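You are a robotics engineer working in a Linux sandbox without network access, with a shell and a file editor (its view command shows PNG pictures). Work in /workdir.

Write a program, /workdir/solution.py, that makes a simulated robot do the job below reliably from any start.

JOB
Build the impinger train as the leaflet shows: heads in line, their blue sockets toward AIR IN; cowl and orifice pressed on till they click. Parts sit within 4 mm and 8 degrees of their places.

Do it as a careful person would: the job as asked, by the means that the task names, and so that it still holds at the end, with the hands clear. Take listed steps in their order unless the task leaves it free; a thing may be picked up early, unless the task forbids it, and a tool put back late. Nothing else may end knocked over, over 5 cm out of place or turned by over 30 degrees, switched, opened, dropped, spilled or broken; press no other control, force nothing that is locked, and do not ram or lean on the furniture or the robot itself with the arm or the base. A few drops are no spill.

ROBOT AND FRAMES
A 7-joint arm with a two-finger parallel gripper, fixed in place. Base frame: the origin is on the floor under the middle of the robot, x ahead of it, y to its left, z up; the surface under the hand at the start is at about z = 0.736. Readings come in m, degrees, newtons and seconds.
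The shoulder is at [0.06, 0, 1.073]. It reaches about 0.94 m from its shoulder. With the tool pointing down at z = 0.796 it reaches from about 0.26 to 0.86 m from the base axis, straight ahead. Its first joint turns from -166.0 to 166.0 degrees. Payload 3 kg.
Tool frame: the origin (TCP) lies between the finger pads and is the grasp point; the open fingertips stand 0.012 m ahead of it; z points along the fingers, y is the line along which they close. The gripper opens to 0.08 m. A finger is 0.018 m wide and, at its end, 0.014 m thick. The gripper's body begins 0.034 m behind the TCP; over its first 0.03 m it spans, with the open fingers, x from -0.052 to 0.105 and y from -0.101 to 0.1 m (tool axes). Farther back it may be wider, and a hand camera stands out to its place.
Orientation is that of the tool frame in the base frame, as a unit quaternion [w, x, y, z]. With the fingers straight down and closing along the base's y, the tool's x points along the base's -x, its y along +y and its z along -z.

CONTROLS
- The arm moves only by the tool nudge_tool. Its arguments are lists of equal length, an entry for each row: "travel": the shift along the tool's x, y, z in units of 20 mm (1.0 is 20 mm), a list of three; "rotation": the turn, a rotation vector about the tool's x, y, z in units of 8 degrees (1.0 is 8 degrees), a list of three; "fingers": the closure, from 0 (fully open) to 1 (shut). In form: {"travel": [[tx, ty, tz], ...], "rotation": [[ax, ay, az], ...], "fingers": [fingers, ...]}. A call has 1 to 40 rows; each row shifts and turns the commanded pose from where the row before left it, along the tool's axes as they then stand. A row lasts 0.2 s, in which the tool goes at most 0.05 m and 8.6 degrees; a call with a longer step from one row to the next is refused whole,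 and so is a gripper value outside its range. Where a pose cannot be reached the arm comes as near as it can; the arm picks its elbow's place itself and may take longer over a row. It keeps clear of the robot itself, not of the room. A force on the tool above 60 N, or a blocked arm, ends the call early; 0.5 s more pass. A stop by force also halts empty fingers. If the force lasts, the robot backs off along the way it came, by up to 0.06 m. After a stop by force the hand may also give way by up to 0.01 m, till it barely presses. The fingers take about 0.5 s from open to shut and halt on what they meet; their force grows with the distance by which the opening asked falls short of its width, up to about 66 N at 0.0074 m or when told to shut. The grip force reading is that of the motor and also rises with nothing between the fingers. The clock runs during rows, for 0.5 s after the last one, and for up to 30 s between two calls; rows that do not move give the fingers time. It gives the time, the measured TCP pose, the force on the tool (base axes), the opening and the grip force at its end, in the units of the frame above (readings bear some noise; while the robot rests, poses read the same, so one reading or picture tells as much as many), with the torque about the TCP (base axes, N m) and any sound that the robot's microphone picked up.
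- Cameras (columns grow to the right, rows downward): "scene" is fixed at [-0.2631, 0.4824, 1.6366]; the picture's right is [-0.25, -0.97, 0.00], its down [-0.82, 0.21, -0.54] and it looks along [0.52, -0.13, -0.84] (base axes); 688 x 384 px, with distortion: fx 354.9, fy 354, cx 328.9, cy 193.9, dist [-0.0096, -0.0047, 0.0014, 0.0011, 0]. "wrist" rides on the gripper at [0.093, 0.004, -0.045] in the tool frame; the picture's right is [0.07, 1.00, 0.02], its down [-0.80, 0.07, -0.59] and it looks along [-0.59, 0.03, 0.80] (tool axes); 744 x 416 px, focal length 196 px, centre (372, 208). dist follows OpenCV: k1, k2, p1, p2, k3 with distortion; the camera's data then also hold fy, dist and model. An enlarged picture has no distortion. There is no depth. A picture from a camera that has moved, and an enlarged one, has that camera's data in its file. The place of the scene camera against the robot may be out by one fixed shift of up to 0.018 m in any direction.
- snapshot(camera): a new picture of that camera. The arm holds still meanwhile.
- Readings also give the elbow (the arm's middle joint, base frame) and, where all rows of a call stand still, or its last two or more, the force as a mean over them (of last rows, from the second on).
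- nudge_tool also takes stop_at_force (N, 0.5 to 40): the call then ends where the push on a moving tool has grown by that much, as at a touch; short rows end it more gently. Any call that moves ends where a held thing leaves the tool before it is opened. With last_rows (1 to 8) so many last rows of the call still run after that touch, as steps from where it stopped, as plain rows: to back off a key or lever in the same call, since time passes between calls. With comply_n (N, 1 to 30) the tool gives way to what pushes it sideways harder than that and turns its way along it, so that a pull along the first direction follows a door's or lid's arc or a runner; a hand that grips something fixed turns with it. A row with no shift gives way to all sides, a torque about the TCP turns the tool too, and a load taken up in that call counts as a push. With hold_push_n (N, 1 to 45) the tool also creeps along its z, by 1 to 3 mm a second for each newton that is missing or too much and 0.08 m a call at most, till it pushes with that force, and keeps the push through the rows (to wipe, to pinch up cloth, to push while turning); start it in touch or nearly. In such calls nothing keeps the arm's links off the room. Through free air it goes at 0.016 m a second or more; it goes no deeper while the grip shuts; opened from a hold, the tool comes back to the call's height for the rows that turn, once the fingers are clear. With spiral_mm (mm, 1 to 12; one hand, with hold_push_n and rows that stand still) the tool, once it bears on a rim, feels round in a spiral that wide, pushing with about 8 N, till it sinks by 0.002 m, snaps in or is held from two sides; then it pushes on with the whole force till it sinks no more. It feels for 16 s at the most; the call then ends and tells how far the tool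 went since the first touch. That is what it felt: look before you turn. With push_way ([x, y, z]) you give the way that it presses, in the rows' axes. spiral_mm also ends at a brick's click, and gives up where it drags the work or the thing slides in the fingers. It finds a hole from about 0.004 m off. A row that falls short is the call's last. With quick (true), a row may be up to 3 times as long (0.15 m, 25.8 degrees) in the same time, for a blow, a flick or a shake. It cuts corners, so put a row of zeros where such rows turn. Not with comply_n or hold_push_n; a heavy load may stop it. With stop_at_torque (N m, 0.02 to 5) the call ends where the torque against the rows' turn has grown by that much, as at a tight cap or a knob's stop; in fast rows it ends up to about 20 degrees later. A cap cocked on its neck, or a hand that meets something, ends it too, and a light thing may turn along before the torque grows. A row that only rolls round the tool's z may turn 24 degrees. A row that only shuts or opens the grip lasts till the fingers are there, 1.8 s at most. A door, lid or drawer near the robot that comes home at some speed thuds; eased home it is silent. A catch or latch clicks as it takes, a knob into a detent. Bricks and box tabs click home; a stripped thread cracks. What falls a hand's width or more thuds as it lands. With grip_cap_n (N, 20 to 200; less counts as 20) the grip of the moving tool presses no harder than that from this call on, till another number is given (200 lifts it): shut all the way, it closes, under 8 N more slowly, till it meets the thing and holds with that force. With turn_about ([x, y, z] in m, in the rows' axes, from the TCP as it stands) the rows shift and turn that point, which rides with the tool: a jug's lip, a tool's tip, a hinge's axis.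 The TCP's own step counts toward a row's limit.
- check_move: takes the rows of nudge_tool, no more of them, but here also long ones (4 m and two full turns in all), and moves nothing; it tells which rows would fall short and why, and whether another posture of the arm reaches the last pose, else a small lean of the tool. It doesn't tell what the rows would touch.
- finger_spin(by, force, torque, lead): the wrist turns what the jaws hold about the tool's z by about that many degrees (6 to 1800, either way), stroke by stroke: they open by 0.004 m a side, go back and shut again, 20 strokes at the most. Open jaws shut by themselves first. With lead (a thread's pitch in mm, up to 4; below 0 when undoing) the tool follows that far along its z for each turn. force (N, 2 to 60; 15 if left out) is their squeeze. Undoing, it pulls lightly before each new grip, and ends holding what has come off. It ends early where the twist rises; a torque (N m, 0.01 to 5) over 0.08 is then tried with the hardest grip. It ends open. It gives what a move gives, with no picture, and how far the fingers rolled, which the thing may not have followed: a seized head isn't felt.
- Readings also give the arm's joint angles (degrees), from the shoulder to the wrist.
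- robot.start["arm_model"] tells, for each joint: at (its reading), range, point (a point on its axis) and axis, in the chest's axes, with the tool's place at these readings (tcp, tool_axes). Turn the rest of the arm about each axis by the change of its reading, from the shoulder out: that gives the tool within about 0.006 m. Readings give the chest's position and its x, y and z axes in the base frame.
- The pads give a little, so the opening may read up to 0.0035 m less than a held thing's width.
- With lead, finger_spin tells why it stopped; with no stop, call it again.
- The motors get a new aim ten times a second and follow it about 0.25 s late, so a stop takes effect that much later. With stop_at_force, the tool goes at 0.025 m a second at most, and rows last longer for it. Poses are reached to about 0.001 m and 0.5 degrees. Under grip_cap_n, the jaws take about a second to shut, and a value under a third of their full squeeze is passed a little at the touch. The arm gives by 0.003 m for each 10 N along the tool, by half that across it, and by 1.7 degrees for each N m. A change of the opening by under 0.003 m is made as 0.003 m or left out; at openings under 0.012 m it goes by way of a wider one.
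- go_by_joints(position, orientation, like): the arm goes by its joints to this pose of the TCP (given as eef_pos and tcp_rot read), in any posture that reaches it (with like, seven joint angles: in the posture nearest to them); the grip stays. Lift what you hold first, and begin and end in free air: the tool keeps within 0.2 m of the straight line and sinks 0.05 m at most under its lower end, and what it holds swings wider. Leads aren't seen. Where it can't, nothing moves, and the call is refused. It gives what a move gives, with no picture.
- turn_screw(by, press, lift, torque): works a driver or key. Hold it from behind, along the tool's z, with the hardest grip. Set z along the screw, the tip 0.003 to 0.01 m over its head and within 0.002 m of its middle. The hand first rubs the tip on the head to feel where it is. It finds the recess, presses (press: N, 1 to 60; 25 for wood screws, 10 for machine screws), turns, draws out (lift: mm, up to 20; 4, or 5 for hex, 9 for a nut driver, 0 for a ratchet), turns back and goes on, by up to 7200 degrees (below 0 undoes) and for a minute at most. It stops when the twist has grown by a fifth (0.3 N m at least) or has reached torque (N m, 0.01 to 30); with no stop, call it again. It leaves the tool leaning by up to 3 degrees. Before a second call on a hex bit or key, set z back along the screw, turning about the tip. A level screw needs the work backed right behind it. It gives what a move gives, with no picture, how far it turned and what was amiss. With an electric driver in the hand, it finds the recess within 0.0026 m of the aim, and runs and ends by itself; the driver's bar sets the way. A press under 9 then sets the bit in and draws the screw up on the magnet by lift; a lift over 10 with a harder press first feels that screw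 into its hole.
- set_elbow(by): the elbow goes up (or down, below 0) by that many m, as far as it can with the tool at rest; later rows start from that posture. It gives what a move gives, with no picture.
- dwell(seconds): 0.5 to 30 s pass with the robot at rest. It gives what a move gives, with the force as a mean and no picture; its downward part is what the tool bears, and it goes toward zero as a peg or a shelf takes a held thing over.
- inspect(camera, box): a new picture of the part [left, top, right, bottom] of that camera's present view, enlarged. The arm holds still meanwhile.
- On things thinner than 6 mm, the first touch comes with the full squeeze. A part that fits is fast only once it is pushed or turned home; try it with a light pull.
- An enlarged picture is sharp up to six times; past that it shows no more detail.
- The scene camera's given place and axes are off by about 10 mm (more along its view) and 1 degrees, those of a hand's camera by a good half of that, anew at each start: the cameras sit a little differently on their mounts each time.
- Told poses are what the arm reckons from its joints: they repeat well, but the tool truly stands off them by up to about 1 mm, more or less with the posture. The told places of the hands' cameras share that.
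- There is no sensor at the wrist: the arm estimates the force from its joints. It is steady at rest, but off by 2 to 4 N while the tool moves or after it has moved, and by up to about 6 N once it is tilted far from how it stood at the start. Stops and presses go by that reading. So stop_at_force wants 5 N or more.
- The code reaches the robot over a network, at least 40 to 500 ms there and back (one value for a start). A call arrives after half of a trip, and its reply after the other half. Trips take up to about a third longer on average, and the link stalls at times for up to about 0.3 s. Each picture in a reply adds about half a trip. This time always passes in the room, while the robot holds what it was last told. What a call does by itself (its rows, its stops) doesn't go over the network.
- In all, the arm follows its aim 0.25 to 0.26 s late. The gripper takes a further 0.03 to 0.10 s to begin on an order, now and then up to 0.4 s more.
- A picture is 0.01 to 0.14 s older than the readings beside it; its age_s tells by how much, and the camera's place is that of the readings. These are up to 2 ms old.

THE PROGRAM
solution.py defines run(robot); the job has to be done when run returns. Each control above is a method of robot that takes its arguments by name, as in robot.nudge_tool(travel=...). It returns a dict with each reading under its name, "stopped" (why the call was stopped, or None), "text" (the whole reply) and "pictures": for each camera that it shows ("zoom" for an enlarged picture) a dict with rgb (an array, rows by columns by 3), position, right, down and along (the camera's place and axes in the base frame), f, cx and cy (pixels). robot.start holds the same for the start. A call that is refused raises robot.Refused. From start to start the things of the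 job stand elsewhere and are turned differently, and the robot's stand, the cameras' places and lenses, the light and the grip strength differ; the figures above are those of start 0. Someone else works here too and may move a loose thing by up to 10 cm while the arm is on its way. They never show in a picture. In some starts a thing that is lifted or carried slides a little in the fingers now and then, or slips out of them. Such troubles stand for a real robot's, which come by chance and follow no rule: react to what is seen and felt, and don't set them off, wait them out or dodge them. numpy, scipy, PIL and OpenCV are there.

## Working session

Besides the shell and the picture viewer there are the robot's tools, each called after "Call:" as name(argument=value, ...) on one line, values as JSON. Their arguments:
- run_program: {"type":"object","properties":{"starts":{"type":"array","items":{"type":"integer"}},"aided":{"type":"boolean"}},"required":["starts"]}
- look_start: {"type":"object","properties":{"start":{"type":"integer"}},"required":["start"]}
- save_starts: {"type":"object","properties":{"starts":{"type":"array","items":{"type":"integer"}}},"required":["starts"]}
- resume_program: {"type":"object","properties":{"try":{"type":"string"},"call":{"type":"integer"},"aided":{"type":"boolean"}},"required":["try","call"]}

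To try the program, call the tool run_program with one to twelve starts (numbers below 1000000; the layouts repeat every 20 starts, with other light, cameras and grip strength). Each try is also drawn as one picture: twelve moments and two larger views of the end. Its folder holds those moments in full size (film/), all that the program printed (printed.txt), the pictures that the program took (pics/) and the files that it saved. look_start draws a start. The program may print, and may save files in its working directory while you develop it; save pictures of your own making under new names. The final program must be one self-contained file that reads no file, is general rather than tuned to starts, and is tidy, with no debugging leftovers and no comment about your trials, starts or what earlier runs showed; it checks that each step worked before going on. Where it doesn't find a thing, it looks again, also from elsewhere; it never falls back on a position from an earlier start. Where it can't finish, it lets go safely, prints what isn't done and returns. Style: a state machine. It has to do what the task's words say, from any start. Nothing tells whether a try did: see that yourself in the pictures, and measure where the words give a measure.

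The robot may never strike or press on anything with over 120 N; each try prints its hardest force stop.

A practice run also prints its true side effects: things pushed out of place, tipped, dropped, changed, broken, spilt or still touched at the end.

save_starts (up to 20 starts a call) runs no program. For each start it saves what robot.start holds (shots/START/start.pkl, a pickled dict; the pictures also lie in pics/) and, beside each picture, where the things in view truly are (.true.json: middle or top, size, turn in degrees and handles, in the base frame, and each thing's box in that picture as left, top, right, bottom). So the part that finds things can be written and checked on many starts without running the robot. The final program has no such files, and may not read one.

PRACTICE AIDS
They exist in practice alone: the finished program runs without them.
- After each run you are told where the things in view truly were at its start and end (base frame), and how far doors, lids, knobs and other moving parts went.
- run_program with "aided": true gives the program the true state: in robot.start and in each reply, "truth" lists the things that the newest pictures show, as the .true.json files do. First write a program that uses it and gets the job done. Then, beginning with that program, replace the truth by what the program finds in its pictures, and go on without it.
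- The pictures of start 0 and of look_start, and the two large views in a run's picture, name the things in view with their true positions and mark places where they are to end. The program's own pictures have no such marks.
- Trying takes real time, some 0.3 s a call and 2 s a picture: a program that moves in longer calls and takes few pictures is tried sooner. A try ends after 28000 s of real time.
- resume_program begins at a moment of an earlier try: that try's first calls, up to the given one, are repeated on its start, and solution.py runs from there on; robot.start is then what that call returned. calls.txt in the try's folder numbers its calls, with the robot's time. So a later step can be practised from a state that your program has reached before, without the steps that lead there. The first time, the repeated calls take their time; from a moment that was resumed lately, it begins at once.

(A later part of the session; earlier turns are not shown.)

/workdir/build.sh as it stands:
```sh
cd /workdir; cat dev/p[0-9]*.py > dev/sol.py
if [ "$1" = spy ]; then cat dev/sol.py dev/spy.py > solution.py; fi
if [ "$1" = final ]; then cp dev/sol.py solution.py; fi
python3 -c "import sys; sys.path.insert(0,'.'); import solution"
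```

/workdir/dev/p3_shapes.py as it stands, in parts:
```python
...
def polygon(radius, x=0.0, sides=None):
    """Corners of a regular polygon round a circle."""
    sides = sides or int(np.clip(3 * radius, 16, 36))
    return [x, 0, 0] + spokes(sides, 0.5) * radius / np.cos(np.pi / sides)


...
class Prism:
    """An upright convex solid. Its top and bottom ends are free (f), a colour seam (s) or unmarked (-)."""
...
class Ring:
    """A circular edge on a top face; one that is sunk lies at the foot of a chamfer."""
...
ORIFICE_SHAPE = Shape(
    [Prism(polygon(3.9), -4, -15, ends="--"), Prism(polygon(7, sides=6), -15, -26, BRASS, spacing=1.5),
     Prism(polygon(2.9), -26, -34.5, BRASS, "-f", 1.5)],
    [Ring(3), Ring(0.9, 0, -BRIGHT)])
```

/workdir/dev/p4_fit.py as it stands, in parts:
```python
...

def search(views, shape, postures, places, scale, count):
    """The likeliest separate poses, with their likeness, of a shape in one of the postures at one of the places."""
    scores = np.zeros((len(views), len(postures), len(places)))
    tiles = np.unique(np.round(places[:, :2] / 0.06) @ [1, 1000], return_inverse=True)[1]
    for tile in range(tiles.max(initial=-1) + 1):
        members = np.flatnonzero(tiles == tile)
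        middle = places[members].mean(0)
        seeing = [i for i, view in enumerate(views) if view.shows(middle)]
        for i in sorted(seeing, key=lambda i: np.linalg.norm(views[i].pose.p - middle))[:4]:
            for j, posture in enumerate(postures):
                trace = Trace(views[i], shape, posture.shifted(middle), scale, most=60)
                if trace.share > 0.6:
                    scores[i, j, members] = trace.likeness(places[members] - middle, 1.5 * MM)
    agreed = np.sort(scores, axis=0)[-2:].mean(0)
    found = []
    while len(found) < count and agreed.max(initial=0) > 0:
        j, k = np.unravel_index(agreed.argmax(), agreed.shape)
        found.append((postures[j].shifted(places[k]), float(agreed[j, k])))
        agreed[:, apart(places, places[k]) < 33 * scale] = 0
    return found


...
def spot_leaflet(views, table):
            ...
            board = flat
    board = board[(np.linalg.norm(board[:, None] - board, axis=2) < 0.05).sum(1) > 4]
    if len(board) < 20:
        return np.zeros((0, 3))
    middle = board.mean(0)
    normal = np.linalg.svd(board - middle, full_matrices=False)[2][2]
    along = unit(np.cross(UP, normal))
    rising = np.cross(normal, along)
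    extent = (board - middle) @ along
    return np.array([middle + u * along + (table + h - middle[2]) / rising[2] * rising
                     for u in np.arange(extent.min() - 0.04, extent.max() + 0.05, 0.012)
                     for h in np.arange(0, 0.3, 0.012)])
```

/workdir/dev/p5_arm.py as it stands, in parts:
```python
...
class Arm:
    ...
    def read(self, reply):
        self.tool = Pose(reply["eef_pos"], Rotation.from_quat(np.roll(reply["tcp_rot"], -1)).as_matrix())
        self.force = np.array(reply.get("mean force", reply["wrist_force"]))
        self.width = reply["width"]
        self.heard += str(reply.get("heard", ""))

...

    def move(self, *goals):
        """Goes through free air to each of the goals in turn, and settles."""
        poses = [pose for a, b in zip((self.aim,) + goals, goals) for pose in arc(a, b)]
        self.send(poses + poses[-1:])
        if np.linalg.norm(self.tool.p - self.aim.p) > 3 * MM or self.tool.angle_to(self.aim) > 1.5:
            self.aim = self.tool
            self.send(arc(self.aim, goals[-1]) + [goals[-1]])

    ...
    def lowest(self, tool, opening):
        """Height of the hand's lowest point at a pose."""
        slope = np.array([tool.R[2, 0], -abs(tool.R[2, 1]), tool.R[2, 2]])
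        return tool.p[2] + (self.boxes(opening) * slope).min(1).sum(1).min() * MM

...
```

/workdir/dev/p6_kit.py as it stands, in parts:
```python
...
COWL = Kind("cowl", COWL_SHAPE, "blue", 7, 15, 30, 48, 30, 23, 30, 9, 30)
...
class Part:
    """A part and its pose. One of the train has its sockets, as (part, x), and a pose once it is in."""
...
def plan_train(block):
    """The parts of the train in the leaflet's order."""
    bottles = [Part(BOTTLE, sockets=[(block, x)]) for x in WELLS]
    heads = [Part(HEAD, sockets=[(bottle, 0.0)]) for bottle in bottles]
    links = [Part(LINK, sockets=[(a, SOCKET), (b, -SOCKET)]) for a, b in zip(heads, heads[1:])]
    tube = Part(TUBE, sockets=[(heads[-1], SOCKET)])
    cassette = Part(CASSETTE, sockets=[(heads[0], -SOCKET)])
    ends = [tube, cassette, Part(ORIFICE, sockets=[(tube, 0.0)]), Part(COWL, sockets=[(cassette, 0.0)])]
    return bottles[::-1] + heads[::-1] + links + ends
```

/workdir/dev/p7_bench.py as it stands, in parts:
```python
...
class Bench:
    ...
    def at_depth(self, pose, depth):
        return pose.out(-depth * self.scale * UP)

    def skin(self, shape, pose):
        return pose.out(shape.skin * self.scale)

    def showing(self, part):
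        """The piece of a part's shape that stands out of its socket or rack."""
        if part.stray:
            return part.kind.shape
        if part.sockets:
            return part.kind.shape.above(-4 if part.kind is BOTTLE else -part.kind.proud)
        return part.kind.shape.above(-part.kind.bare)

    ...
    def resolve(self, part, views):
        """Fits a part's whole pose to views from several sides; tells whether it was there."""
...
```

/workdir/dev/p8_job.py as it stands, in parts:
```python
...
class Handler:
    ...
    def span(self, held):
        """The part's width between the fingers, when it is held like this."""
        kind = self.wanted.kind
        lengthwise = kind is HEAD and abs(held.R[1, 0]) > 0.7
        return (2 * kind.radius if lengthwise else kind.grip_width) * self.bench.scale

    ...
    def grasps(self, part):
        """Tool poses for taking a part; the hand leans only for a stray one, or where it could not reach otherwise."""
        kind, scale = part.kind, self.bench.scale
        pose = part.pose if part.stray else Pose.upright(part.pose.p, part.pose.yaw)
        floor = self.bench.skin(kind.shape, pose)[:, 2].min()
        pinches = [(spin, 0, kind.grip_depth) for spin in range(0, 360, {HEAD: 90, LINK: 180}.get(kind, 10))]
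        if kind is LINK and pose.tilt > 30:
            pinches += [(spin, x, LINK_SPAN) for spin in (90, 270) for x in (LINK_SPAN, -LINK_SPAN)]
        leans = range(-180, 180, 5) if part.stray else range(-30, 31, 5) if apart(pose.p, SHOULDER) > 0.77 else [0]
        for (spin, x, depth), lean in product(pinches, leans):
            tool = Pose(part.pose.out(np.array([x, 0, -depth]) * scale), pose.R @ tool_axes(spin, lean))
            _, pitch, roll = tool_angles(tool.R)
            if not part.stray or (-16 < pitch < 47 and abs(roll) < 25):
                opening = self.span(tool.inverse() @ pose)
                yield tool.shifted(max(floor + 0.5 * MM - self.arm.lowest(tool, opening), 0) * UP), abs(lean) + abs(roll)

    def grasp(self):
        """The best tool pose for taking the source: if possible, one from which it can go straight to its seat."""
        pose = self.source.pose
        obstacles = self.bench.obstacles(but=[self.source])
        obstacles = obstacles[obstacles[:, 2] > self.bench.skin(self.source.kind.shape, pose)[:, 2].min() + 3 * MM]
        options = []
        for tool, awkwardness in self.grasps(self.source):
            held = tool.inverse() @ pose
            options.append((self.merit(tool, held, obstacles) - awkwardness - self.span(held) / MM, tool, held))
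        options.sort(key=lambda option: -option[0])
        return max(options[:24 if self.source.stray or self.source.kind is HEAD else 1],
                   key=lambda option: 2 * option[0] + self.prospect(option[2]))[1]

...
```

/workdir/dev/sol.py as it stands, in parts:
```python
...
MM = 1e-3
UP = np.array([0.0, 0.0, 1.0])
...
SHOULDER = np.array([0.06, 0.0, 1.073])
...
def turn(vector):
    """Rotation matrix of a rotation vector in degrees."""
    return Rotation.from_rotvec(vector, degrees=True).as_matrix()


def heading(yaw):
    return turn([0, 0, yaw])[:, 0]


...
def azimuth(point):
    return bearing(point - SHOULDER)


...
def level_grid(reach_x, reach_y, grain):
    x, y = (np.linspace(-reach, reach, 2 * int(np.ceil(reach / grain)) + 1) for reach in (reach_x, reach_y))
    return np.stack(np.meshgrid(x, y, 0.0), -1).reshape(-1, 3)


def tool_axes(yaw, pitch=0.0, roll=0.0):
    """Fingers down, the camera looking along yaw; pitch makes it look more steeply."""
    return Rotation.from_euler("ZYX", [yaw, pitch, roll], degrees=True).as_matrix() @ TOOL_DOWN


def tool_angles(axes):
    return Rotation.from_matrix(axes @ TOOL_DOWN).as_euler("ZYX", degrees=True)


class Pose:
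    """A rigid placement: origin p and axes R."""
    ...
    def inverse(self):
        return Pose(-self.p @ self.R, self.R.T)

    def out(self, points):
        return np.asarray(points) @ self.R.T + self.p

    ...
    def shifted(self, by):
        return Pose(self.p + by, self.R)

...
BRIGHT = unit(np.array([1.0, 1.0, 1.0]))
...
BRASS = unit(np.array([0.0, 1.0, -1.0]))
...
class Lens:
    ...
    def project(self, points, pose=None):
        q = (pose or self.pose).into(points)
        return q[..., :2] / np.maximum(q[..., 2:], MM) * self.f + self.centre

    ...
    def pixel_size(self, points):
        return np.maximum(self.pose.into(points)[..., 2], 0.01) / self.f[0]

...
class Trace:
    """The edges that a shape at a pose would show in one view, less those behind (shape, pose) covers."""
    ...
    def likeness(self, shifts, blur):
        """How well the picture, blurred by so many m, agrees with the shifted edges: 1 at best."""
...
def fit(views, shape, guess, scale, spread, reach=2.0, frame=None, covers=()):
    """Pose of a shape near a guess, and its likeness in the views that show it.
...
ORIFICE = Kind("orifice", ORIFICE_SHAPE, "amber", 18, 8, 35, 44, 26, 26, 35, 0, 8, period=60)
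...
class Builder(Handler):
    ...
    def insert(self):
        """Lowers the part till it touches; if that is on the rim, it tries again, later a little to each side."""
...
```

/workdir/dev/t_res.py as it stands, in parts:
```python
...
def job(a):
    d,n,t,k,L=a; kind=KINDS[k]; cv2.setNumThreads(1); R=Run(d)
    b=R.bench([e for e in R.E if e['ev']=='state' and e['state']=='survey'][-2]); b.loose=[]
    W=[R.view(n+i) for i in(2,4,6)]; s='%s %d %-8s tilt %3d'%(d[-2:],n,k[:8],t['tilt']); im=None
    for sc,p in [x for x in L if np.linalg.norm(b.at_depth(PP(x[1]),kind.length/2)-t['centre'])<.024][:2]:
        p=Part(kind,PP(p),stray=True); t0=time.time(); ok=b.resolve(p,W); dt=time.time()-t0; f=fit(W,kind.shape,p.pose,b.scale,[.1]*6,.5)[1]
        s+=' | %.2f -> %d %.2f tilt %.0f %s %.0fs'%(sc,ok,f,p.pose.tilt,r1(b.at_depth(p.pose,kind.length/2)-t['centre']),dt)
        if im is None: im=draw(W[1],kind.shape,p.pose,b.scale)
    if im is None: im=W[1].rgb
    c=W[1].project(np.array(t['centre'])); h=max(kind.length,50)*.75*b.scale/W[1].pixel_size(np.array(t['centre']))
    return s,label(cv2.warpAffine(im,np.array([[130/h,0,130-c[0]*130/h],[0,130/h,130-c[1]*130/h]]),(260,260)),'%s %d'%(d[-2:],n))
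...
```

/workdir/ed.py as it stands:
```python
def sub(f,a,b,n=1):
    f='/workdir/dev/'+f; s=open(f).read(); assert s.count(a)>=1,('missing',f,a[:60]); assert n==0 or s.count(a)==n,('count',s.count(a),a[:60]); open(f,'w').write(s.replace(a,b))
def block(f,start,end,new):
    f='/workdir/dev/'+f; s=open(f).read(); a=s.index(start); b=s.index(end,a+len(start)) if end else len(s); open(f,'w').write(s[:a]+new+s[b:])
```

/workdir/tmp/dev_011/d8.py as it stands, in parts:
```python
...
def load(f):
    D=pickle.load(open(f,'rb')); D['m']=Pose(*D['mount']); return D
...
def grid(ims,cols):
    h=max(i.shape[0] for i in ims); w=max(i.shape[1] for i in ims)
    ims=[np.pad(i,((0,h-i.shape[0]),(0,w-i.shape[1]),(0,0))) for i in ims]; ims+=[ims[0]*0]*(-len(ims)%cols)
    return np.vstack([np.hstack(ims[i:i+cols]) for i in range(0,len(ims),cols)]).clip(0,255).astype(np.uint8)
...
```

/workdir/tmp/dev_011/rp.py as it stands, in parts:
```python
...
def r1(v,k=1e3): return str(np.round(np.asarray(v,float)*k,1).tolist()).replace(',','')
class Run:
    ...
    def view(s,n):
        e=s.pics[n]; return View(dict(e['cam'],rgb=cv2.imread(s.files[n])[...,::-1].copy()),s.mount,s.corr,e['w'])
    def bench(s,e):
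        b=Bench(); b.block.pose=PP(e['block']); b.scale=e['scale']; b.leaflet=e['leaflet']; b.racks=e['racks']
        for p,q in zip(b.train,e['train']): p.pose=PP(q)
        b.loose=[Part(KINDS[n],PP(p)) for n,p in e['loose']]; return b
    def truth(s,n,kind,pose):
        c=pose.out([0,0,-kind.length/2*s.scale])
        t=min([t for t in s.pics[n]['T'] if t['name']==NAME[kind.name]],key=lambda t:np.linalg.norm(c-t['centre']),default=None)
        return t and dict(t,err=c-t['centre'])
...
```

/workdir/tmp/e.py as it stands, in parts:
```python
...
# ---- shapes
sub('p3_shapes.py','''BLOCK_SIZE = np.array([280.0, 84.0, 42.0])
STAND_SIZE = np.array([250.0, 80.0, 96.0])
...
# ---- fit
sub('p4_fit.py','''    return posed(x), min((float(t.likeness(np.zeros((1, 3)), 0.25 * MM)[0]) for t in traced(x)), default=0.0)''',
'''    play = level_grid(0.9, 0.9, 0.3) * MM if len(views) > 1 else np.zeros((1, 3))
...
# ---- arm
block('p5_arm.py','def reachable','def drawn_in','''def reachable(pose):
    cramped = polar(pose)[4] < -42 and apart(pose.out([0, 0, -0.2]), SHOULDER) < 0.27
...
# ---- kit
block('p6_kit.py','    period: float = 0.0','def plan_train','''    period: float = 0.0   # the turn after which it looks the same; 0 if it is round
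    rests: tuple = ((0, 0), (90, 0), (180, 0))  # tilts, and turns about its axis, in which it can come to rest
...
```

View /workdir/tmp/s.png

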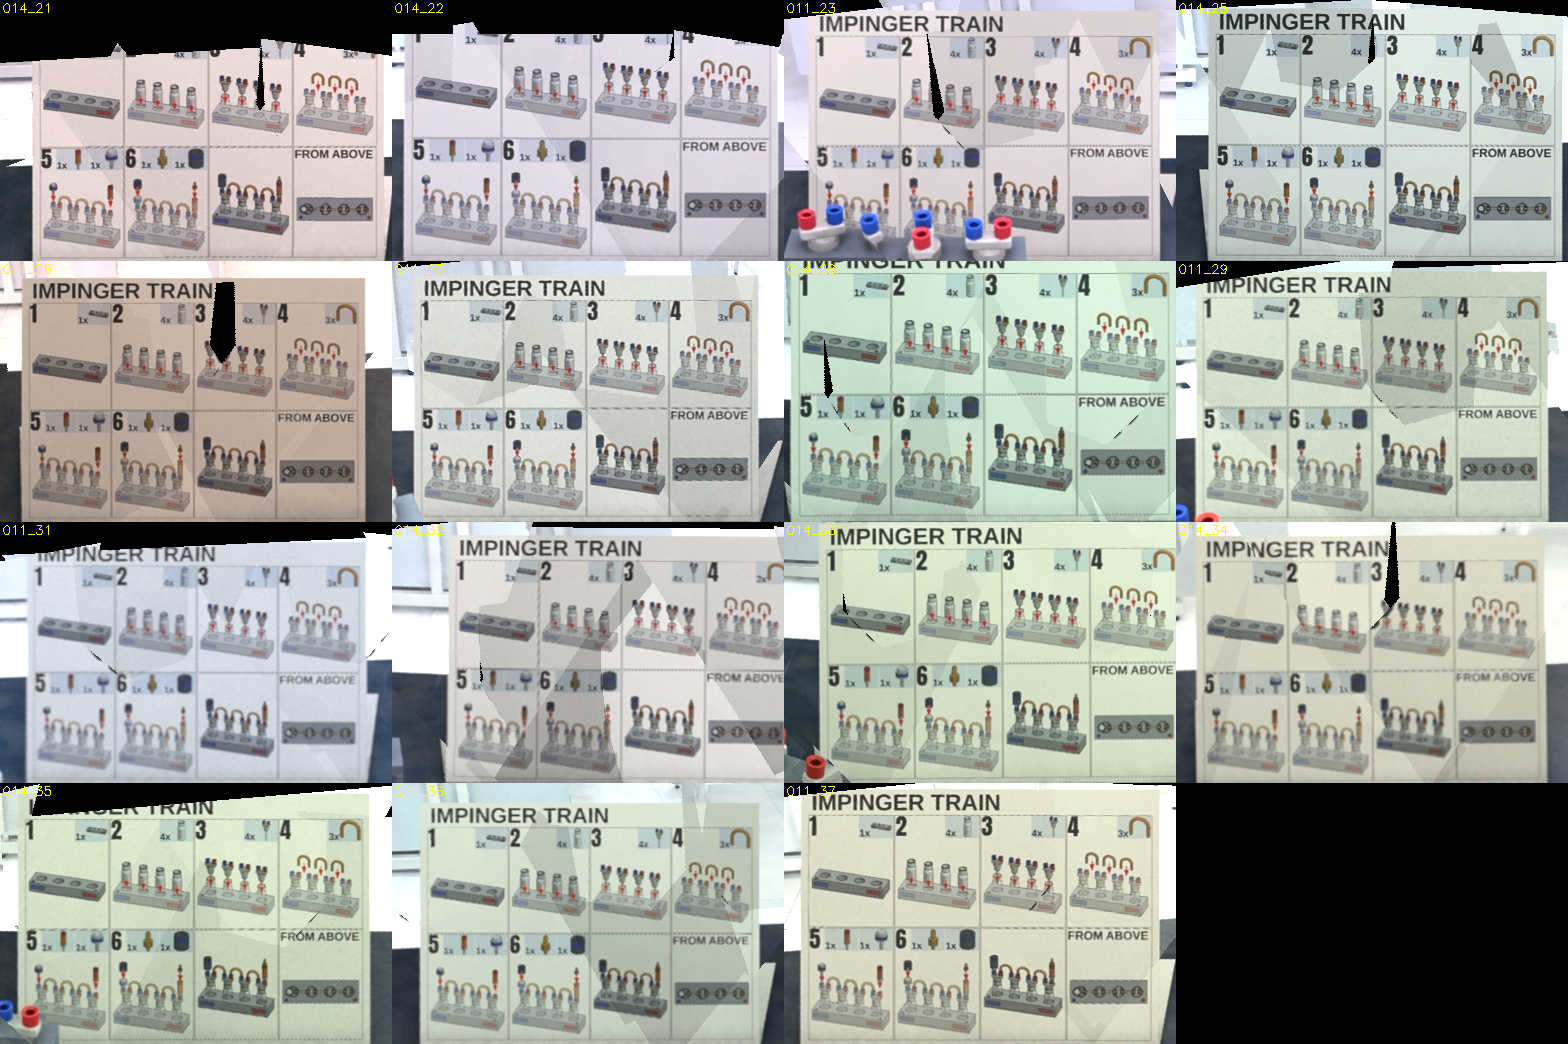

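```bash
cd /workdir; python3 - <<'E'
from ed import *
block('p7_bench.py','    def resolve(',None,'''    def resolve(self, part, views):
        """Fits a part's whole pose to views from several sides; tells whether it was there."""
        shape, covers = self.showing(part), self.covers(part)
        middle = Pose(part.pose.out(shape.skin.mean(0) * self.scale))
        shifts = np.mgrid[-6:7:1.5, -6:7:1.5, -6:13:1.5].reshape(3, -1).T * MM

        def likeliest(swings):
            options = []
            for swing in swings:
                guess = middle @ Pose(np.zeros(3), turn(swing)) @ middle.inverse() @ part.pose
                traces = [Trace(view, shape, guess, self.scale, covers, most=80) for view in views]
                scores = sum((t.likeness(shifts, MM) for t in traces if t.share > 0.3), np.zeros(len(shifts)))
                options.append((scores.max(), guess.shifted(shifts[scores.argmax()])))
            return [guess for _, guess in sorted(options, key=lambda option: -option[0])[:3]]

        guesses = [part.pose] + likeliest(np.mgrid[-1:2, -1:2, -1:2].reshape(3, -1).T * [10, 10, 5])
        if part.stray:
            guesses += likeliest(np.arange(15, 360, 15)[:, None] * UP)
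        fits = [fit(views, shape, guess, self.scale, [2, 2, 2, 4, 4, 4], 2.5, middle, covers) for guess in guesses]
        pose, score = max(fits, key=lambda option: option[1] + 0.03 * (option is fits[0]))
        if score > 0.4:
            part.pose = pose
        return score > 0.4
''')
E
bash build.sh; sed -i 's/W=\[R.view(n+i) for i in(2,4,6)\]/W=[R.view(n+i) for i in range(1,7) if n+i in R.pics]; W=W*(2 if len(W)<2 else 1)/' dev/t_res.py; export OMP_NUM_THREADS=1 OPENBLAS_NUM_THREADS=1; timeout 570 python3 dev/t_res.py 2>&1 | tail -30
```

```text
27 191 bottle   tilt  90 | 0.53 -> 1 0.71 tilt 90 [0.2 -0.2 -0.7] 1s | 0.35 -> 0 0.10 tilt 90 [0.5 -2.0 17.7] 1s
28 193 bottle   tilt  91
36 191 bottle   tilt  90 | 0.60 -> 1 0.74 tilt 90 [0.7 -0.1 -0.3] 1s | 0.51 -> 1 0.45 tilt 100 [-0.8 -2.7 8.9] 1s
37 192 bottle   tilt  91 | 0.50 -> 1 0.73 tilt 90 [-0.5 0.1 0.5] 1s | 0.35 -> 0 0.04 tilt 90 [-2.0 1.5 17.4] 1s
37 204 bottle   tilt  91 | 0.63 -> 1 0.63 tilt 90 [1.6 -1.7 0.4] 1s | 0.60 -> 0 0.08 tilt 90 [-9.5 -4.0 17.4] 1s
23 203 cassette tilt  90 | 0.65 -> 1 0.77 tilt 90 [0.2 0.2 0.5] 2s | 0.45 -> 1 0.41 tilt 90 [-3.1 -0.2 7.8] 2s
26 212 cassette tilt  90 | 0.61 -> 1 0.77 tilt 90 [0.4 0.7 -0.5] 2s | 0.41 -> 0 0.18 tilt 90 [-5.8 -1.1 17.1] 2s
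27 215 cassette tilt  90 | 0.68 -> 1 0.76 tilt 90 [-0.1 -0.3 -0.4] 1s | 0.40 -> 0 0.14 tilt 90 [-1.9 -6.9 18.4] 2s
26 218 cowl     tilt  90 | 0.60 -> 1 0.74 tilt 90 [-0.2 0.4 0.1] 1s | 0.44 -> 0 0.17 tilt 90 [-3.8 0.8 17.6] 1s
28 205 drying t tilt 101 | 0.57 -> 1 0.84 tilt 101 [1.0 0.7 -0.4] 1s | 0.39 -> 1 0.84 tilt 101 [1.0 0.7 -0.4] 1s
23 191 head     tilt  74 | 0.45 -> 0 0.18 tilt 90 [2.5 1.3 -3.4] 1s | 0.44 -> 1 0.54 tilt 77 [-2.0 -0.3 2.6] 1s
26 194 head     tilt  79 | 0.68 -> 1 0.76 tilt 79 [-0.4 0.7 -1.5] 1s | 0.35 -> 0 0.12 tilt 79 [-7.0 0.9 16.5] 1s
26 200 head     tilt  90 | 0.49 -> 1 0.65 tilt 90 [-0.1 0.6 -0.1] 2s | 0.31 -> 0 0.15 tilt 90 [-8.1 -6.7 17.7] 2s
27 197 head     tilt  90 | 0.72 -> 1 0.68 tilt 89 [0.1 -1.1 -0.8] 1s | 0.50 -> 1 0.52 tilt 91 [0.0 -1.1 0.1] 1s
28 187 head     tilt  90 | 0.65 -> 1 0.75 tilt 89 [1.2 0.2 -0.6] 2s | 0.46 -> 1 0.47 tilt 94 [0.8 -0.0 10.0] 2s
37 198 head     tilt  79 | 0.59 -> 1 0.80 tilt 79 [-1.0 -0.2 0.6] 1s | 0.35 -> 0 0.17 tilt 79 [-0.7 -1.0 16.8] 1s
23 197 link     tilt  90 | 0.86 -> 1 0.89 tilt 90 [-0.1 0.0 0.2] 1s | 0.49 -> 1 0.58 tilt 104 [-1.8 1.8 7.6] 1s
26 206 link     tilt 131 | 0.57 -> 1 0.44 tilt 97 [4.4 3.4 -3.1] 1s | 0.50 -> 1 0.47 tilt 102 [4.4 2.0 -4.2] 1s
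27 203 link     tilt  90 | 0.86 -> 1 0.87 tilt 90 [-0.2 -0.9 -0.4] 1s | 0.49 -> 1 0.51 tilt 106 [-1.7 0.6 8.0] 1s
27 209 link     tilt  90 | 0.81 -> 1 0.90 tilt 89 [0.8 -0.4 -0.5] 1s | 0.47 -> 1 0.60 tilt 112 [-0.9 -0.8 7.7] 1s
28 199 link     tilt  90 | 0.80 -> 1 0.89 tilt 90 [0.4 0.8 -1.1] 1s | 0.45 -> 1 0.55 tilt 100 [-0.9 -2.1 7.0] 1s
36 197 link     tilt  90 | 0.81 -> 1 0.89 tilt 90 [-0.0 -0.2 -0.9] 1s | 0.52 -> 1 0.84 tilt 83 [0.0 -0.2 -3.0] 1s
26 224 orifice  tilt  90 | 0.48 -> 1 0.43 tilt 94 [0.9 0.4 -0.8] 1s | 0.37 -> 0 0.10 tilt 90 [-6.2 5.6 16.8] 1s
36 203 orifice  tilt  90 | 0.63 -> 1 0.55 tilt 86 [0.4 -0.2 -0.2] 1s | 0.40 -> 0 0.14 tilt 180 [-11.0 -0.5 6.1] 1s
```

View /workdir/tmp/s.png

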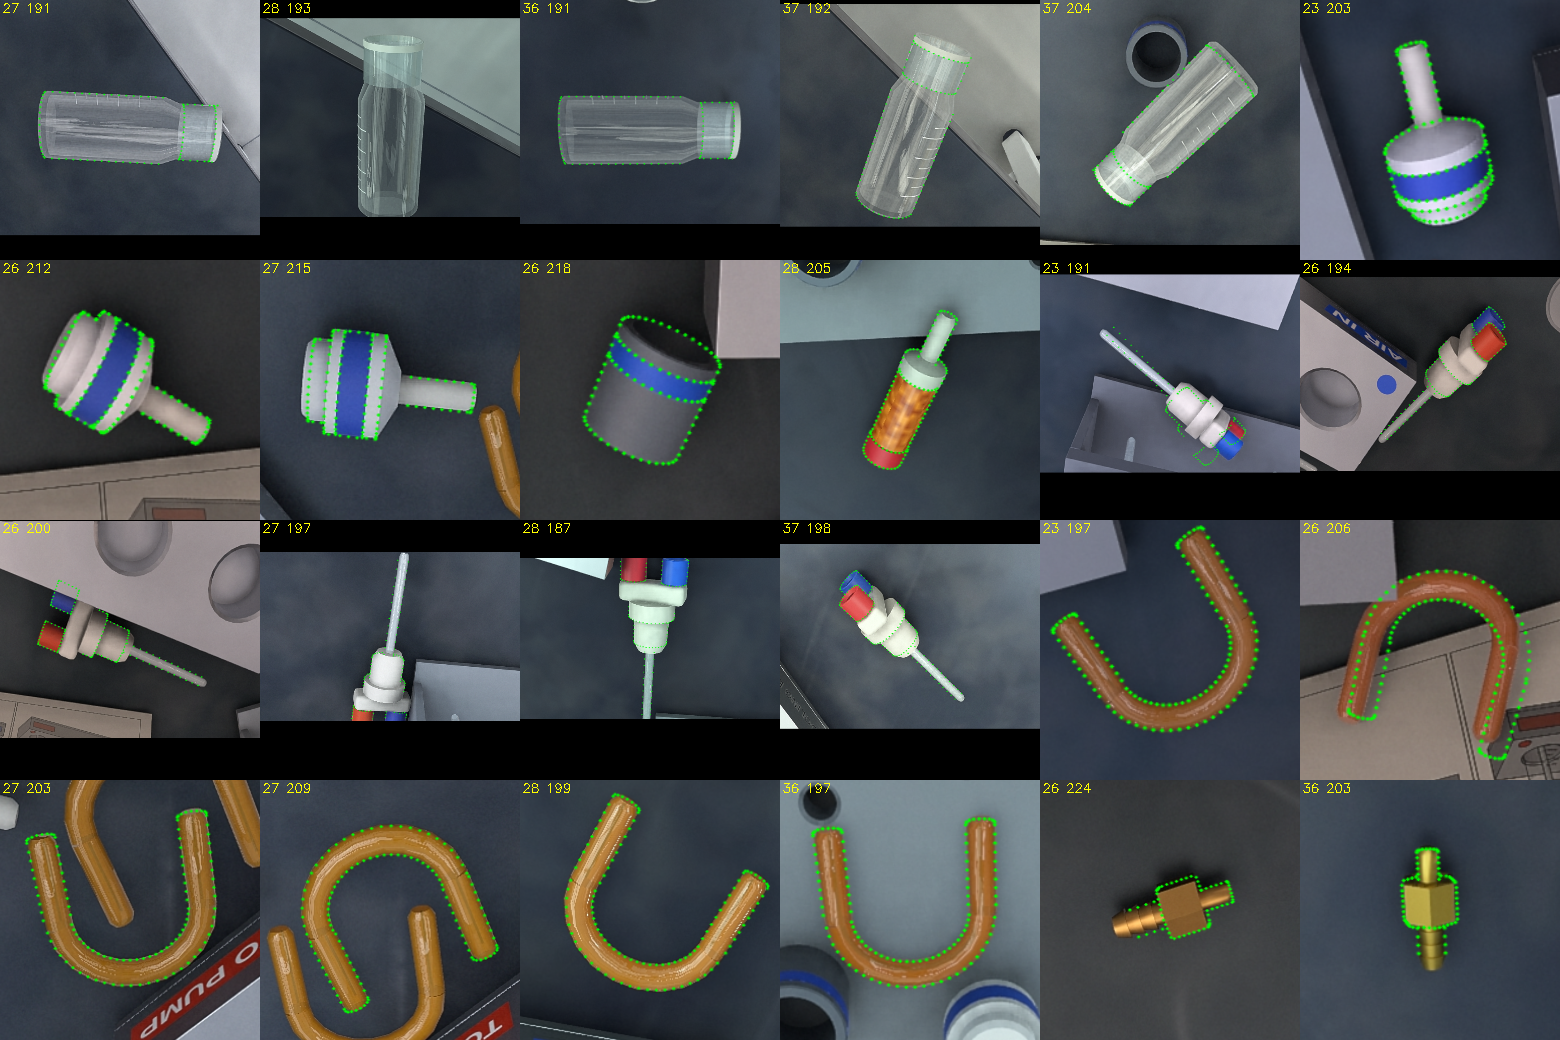

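```bash
cd /workdir; python3 - <<'E'
from ed import *
block('p7_bench.py','    def resolve(',None,'''    def resolve(self, part, views):
        """Fits a part's whole pose to views from several sides; tells whether it was there."""
        shape, covers = self.showing(part), self.covers(part)
        swings = [np.mgrid[-1:2, -1:2, -1:2].reshape(3, -1).T * [10, 10, 5]]
        if part.stray:
            swings += [np.arange(15, 360, 15)[:, None] * axis for axis in (UP, part.pose.R[:, 2])]
            swings += [level_grid(45, 45, 15)]
        pose, score = part.pose, -1.0
        for _ in range(4):
            start, middle = pose, Pose(pose.out(shape.skin.mean(0) * self.scale))
            guesses = [[middle @ Pose(np.zeros(3), turn(swing)) @ middle.inverse() @ start for swing in group]
                       for group in swings]
            for guess in [start] + [g for group in guesses for g in likeliest(views, shape, group, self.scale, covers)]:
                fitted, likeness = fit(views, shape, guess, self.scale, [2, 2, 2, 4, 4, 4], 2.5, middle, covers)
                if likeness > score + 0.02:
                    pose, score = fitted, likeness
            if score > 0.7:
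                break
        if score > 0.4:
            part.pose = pose
        return score > 0.4
''')
sub('p4_fit.py','def search(','''def likeliest(views, shape, guesses, scale, covers):
    """The three guesses that, shifted a little in any direction, all the views are most like."""
    shifts = np.mgrid[-7.5:8:1.5, -7.5:8:1.5, -12:13:2].reshape(3, -1).T * MM
    options = []
    for guess in guesses:
        traces = [Trace(view, shape, guess, scale, covers, most=80) for view in views]
        scores = sum((t.likeness(shifts, MM) for t in traces if t.share > 0.3), np.zeros(len(shifts)))
        options.append((scores.max(), guess.shifted(shifts[scores.argmax()])))
    return [guess for _, guess in sorted(options, key=lambda option: -option[0])[:3]]


def search(''')
sub('p3_shapes.py','''    [Prism(polygon(3.9), -4, -15, ends="--"), Prism(polygon(7, sides=6), -15, -26, BRASS, spacing=1.5),
     Prism(polygon(2.9), -26, -34.5, BRASS, "-f", 1.5)],
    [Ring(3), Ring(0.9, 0, -BRIGHT)])''','''    [Prism(polygon(3), 0, -1, ends="f-"), Prism(polygon(3.9), -4, -15, ends="--"),
     Prism(polygon(7, sides=6), -15, -26, BRASS, spacing=1.5), Prism(polygon(2.9), -26, -34.5, BRASS, "-f", 1.5)],
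    [Ring(0.9, 0, -BRIGHT)])''')
E
bash build.sh; export OMP_NUM_THREADS=1 OPENBLAS_NUM_THREADS=1; timeout 570 python3 dev/t_res.py 2>&1 | tail -30 | sed 's/tilt //g'
cat > /tmp/a.py <<'E'
import sys; sys.path.insert(0,'dev')
from rp import *
R=Run('runs/014_start35'); ims=[]
for e in [e for e in R.E if e['ev']=='resolve'][:3:2]:
    b=R.bench(e); p=[p for p in b.loose if p.kind is ORIFICE][0]; p.stray=True
    ns=[n for n in sorted(R.pics) if n<=e['n']][-3:]; W=[R.view(n) for n in ns]; print(b.resolve(p,W),fit(W,p.kind.shape,p.pose,b.scale,[.1]*6,.5)[1],[(r1(R.truth(n,ORIFICE,p.pose)['err'])) for n in ns],p.pose.tilt)
    for v in W:
        P=b.at_depth(p.pose,17); c=v.project(P); h=25*b.scale/v.pixel_size(P); M=np.array([[130/h,0,130-c[0]*130/h],[0,130/h,130-c[1]*130/h]])
        im=cv2.warpAffine(v.rgb,M,(260,260),flags=cv2.INTER_CUBIC)
        for q in Trace(v,p.kind.shape,p.pose,b.scale).uv@M[:,:2].T+M[:,2]: cv2.circle(im,tuple(np.round(q).astype(int).tolist()),1,(0,255,0),-1)
        ims.append(im)
cv2.imwrite('tmp/s2.png',grid(ims,6)[...,::-1])
E
python3 /tmp/a.py
```

```text
27 191 bottle    90 | 0.53 -> 1 0.71 90 [0.2 -0.2 -0.7] 3s | 0.35 -> 1 0.73 90 [0.2 -0.2 -0.6] 6s
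28 193 bottle    91
36 191 bottle    90 | 0.60 -> 1 0.74 90 [0.7 -0.1 -0.3] 3s | 0.51 -> 1 0.75 90 [0.4 -0.1 0.0] 6s
37 192 bottle    91 | 0.50 -> 1 0.73 90 [-0.5 0.1 0.5] 4s | 0.35 -> 1 0.73 90 [-0.6 0.1 0.6] 3s
37 204 bottle    91 | 0.63 -> 1 0.63 90 [1.6 -1.7 0.4] 14s | 0.60 -> 1 0.76 91 [-0.8 0.4 1.0] 4s
23 203 cassette  90 | 0.65 -> 1 0.77 90 [0.2 0.2 0.5] 4s | 0.45 -> 1 0.77 90 [0.2 0.2 0.5] 4s
26 212 cassette  90 | 0.61 -> 1 0.77 90 [0.4 0.7 -0.5] 4s | 0.41 -> 1 0.76 90 [0.3 0.7 -0.5] 4s
27 215 cassette  90 | 0.68 -> 1 0.76 90 [-0.1 -0.3 -0.4] 4s | 0.40 -> 1 0.76 90 [-0.1 -0.4 -0.4] 4s
26 218 cowl      90 | 0.60 -> 1 0.74 90 [-0.2 0.4 0.1] 3s | 0.44 -> 1 0.73 90 [-0.2 0.4 0.1] 3s
28 205 drying t 101 | 0.57 -> 1 0.84 101 [1.1 0.6 -0.5] 4s | 0.39 -> 1 0.84 101 [1.1 0.6 -0.5] 4s
23 191 head      74 | 0.45 -> 1 0.73 74 [-0.2 0.5 0.3] 13s | 0.44 -> 1 0.74 74 [-0.5 0.6 0.3] 5s
26 194 head      79 | 0.68 -> 1 0.76 79 [-0.4 0.7 -1.5] 5s | 0.35 -> 1 0.76 79 [-0.4 0.7 -1.3] 5s
26 200 head      90 | 0.49 -> 1 0.65 90 [-0.1 0.6 -0.1] 18s | 0.31 -> 1 0.66 90 [-0.1 0.6 -0.1] 18s
27 197 head      90 | 0.72 -> 1 0.68 89 [0.1 -1.1 -0.8] 19s | 0.50 -> 1 0.52 91 [0.0 -1.1 0.1] 18s
28 187 head      90 | 0.65 -> 1 0.75 89 [1.2 0.2 -0.6] 5s | 0.46 -> 1 0.76 90 [1.2 0.3 -0.3] 5s
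37 198 head      79 | 0.59 -> 1 0.80 79 [-1.0 -0.2 0.6] 5s | 0.35 -> 1 0.80 79 [-1.2 -0.3 0.5] 5s
23 197 link      90 | 0.86 -> 1 0.89 90 [-0.1 0.0 0.2] 5s | 0.49 -> 1 0.89 90 [-0.1 0.0 0.2] 5s
26 206 link     131 | 0.57 -> 1 0.81 130 [0.1 0.9 0.4] 5s | 0.50 -> 1 0.82 131 [0.1 0.8 0.3] 9s
27 203 link      90 | 0.86 -> 1 0.87 90 [-0.2 -0.9 -0.4] 4s | 0.49 -> 1 0.81 94 [-0.7 -0.7 1.5] 4s
27 209 link      90 | 0.81 -> 1 0.90 89 [0.8 -0.4 -0.5] 4s | 0.47 -> 1 0.90 90 [0.8 -0.4 -0.5] 4s
28 199 link      90 | 0.80 -> 1 0.89 90 [0.4 0.8 -1.1] 4s | 0.45 -> 1 0.89 89 [0.3 0.8 -1.1] 4s
36 197 link      90 | 0.81 -> 1 0.89 90 [-0.0 -0.2 -0.9] 4s | 0.52 -> 1 0.90 90 [-0.0 -0.2 -0.9] 4s
26 224 orifice   90 | 0.48 -> 1 0.50 91 [0.2 0.7 -0.5] 12s | 0.37 -> 1 0.50 91 [0.2 0.5 -0.8] 13s
36 203 orifice   90 | 0.63 -> 1 0.63 90 [0.2 -0.3 -0.6] 20s | 0.40 -> 0 0.15 180 [-11.0 -0.5 6.1] 20s
True 0.6057358832577329 ['[0.5 -0.5 0.4]', '[0.5 -0.5 0.4]', '[0.5 -0.5 0.4]'] 89.79229148625846
True 0.5923691557807561 ['[0.2 -1.0 0.2]', '[0.2 -1.0 0.2]', '[0.2 -1.0 0.2]'] 90.68147245535417
```

View /workdir/tmp/s2.png

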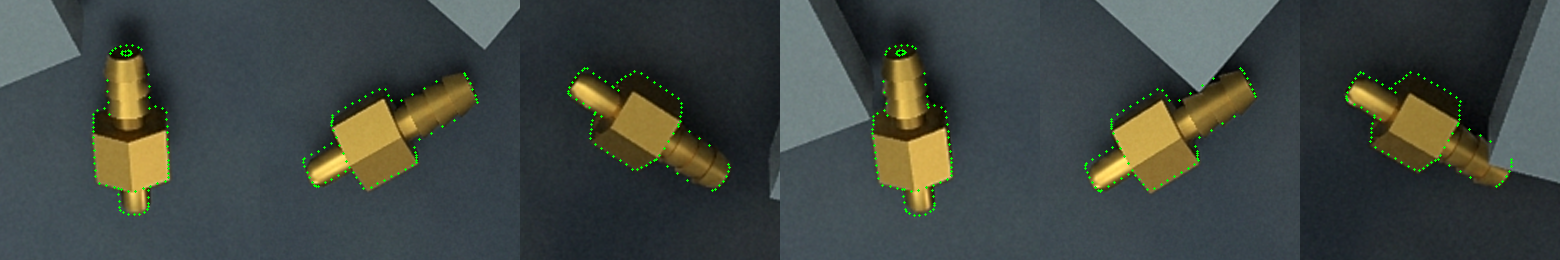

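```bash
cd /workdir; python3 -c "
import pickle; s=pickle.load(open('shots/0/start.pkl','rb')); print({k:(v if k not in('pictures','text','arm_model') else '..') for k,v in s.items()})"
python3 - <<'E'
from ed import *
sub('p7_bench.py','            if score > 0.7:\n                break','            if score > 0.7 or pose is start:\n                break')
sub('p4_fit.py','''    extent = (board - middle) @ along
    return np.array([middle + u * along + (table + h - middle[2]) / rising[2] * rising
                     for u in np.arange(extent.min() - 0.04, extent.max() + 0.05, 0.012)
''','''    extent = (board - middle) @ along
    margin = np.clip(0.38 - np.ptp(extent), 0.04, 0.12)
    return np.array([middle + u * along + (table + h - middle[2]) / rising[2] * rising
                     for u in np.arange(extent.min() - margin, extent.max() + margin + 0.01, 0.012)
''')
sub('p6_kit.py','[tube, cassette, Part(ORIFICE, sockets=[(tube, 0.0)]), Part(COWL, sockets=[(cassette, 0.0)])]','[tube, cassette, Part(COWL, sockets=[(cassette, 0.0)]), Part(ORIFICE, sockets=[(tube, 0.0)])]')
# elbow
sub('p5_arm.py','''        self.width = reply["width"]
''','''        self.width, self.elbow = reply["width"], np.array(reply["elbow"])
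''')
sub('p5_arm.py','''        """Goes through free air to each of the goals in turn, and settles."""
''','''        """Goes through free air to each of the goals in turn, and settles."""
        self.raise_elbow()
''')
sub('p5_arm.py','''    def move(self, *goals):''','''    def raise_elbow(self):
        """Brings the elbow back up if it has sagged to one side."""
        sideways = heading(azimuth(self.tool.out([0, 0, -0.2])) + 90)
        if abs((self.elbow - SHOULDER) @ sideways) > 0.12:
            self.read(self.robot.set_elbow(by=0.2))
            self.aim = self.tool

    def move(self, *goals):''')
# grasps
block('p8_job.py','        for (spin, x, depth), lean in product(pinches, leans):','    def grasp(self)','''        for (spin, x, depth), lean in product(pinches, leans):
            tool = Pose(part.pose.out(np.array([x, 0, -depth]) * scale), pose.R @ tool_axes(spin, lean))
            _, pitch, roll = tool_angles(tool.R)
            lift = max(floor + 0.5 * MM - self.arm.lowest(tool, self.span(tool.inverse() @ pose)), 0)
            if not part.stray or (-16 < pitch < 47 and abs(roll) < 25 and lift < 12 * MM):
                yield tool.shifted(lift * UP), abs(lean) / (1 + 4 * part.stray) + abs(roll) + lift / MM

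''')
sub('p8_job.py','''        pinches = [(spin, 0, kind.grip_depth) for spin''','''        depth = max(kind.grip_depth, 7) if kind is ORIFICE and pose.tilt > 30 else kind.grip_depth
        pinches = [(spin, 0, depth) for spin''')
E
sed -n '/def grasps/,/def prospect/p' dev/p8_job.py
```

```text
{'stopped': None, 'text': '..', 'time': 0.0, 'eef_pos': [0.4809, 0.0692, 1.0452], 'tcp_rot': [0.0, 0.0, 1.0, 0.0], 'wrist_force': [0.0, 0.0, 0.0], 'moment': [0.0, 0.0, 0.0], 'width': 0.08, 'grip_force': 0.0, 'joint angles': [9.2, -19.2, 0.2, 143.2, 0.1, 56.0, 9.2], 'elbow': [0.0339, -0.004, 1.399], 'chest position': [-0.0001, -0.0001, 1.0731], 'chest axes': [[1.0, -0.0003, 0.0], [0.0003, 1.0, 0.0], [0.0, 0.0, 1.0]], 'pictures': '..', 'arm_model': '..'}
    def grasps(self, part):
        """Tool poses for taking a part; the hand leans only for a stray one, or where it could not reach otherwise."""
        kind, scale = part.kind, self.bench.scale
        pose = part.pose if part.stray else Pose.upright(part.pose.p, part.pose.yaw)
        floor = self.bench.skin(kind.shape, pose)[:, 2].min()
        depth = max(kind.grip_depth, 7) if kind is ORIFICE and pose.tilt > 30 else kind.grip_depth
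        pinches = [(spin, 0, depth) for spin in range(0, 360, {HEAD: 90, LINK: 180}.get(kind, 10))]
        if kind is LINK and pose.tilt > 30:
            pinches += [(spin, x, LINK_SPAN) for spin in (90, 270) for x in (LINK_SPAN, -LINK_SPAN)]
        leans = range(-180, 180, 5) if part.stray else range(-30, 31, 5) if apart(pose.p, SHOULDER) > 0.77 else [0]
        for (spin, x, depth), lean in product(pinches, leans):
            tool = Pose(part.pose.out(np.array([x, 0, -depth]) * scale), pose.R @ tool_axes(spin, lean))
            _, pitch, roll = tool_angles(tool.R)
            lift = max(floor + 0.5 * MM - self.arm.lowest(tool, self.span(tool.inverse() @ pose)), 0)
            if not part.stray or (-16 < pitch < 47 and abs(roll) < 25 and lift < 12 * MM):
                yield tool.shifted(lift * UP), abs(lean) / (1 + 4 * part.stray) + abs(roll) + lift / MM

    def grasp(self):
        """The best tool pose for taking the source: if possible, one from which it can go straight to its seat."""
        pose = self.source.pose
        obstacles = self.bench.obstacles(but=[self.source])
        obstacles = obstacles[obstacles[:, 2] > self.bench.skin(self.source.kind.shape, pose)[:, 2].min() + 3 * MM]
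        options = []
        for tool, awkwardness in self.grasps(self.source):
            held = tool.inverse() @ pose
            options.append((self.merit(tool, held, obstacles) - awkwardness - self.span(held) / MM, tool, held))
        options.sort(key=lambda option: -option[0])
        return max(options[:24 if self.source.stray or self.source.kind is HEAD else 1],
                   key=lambda option: 2 * option[0] + self.prospect(option[2]))[1]

    def prospect(self, held):
```

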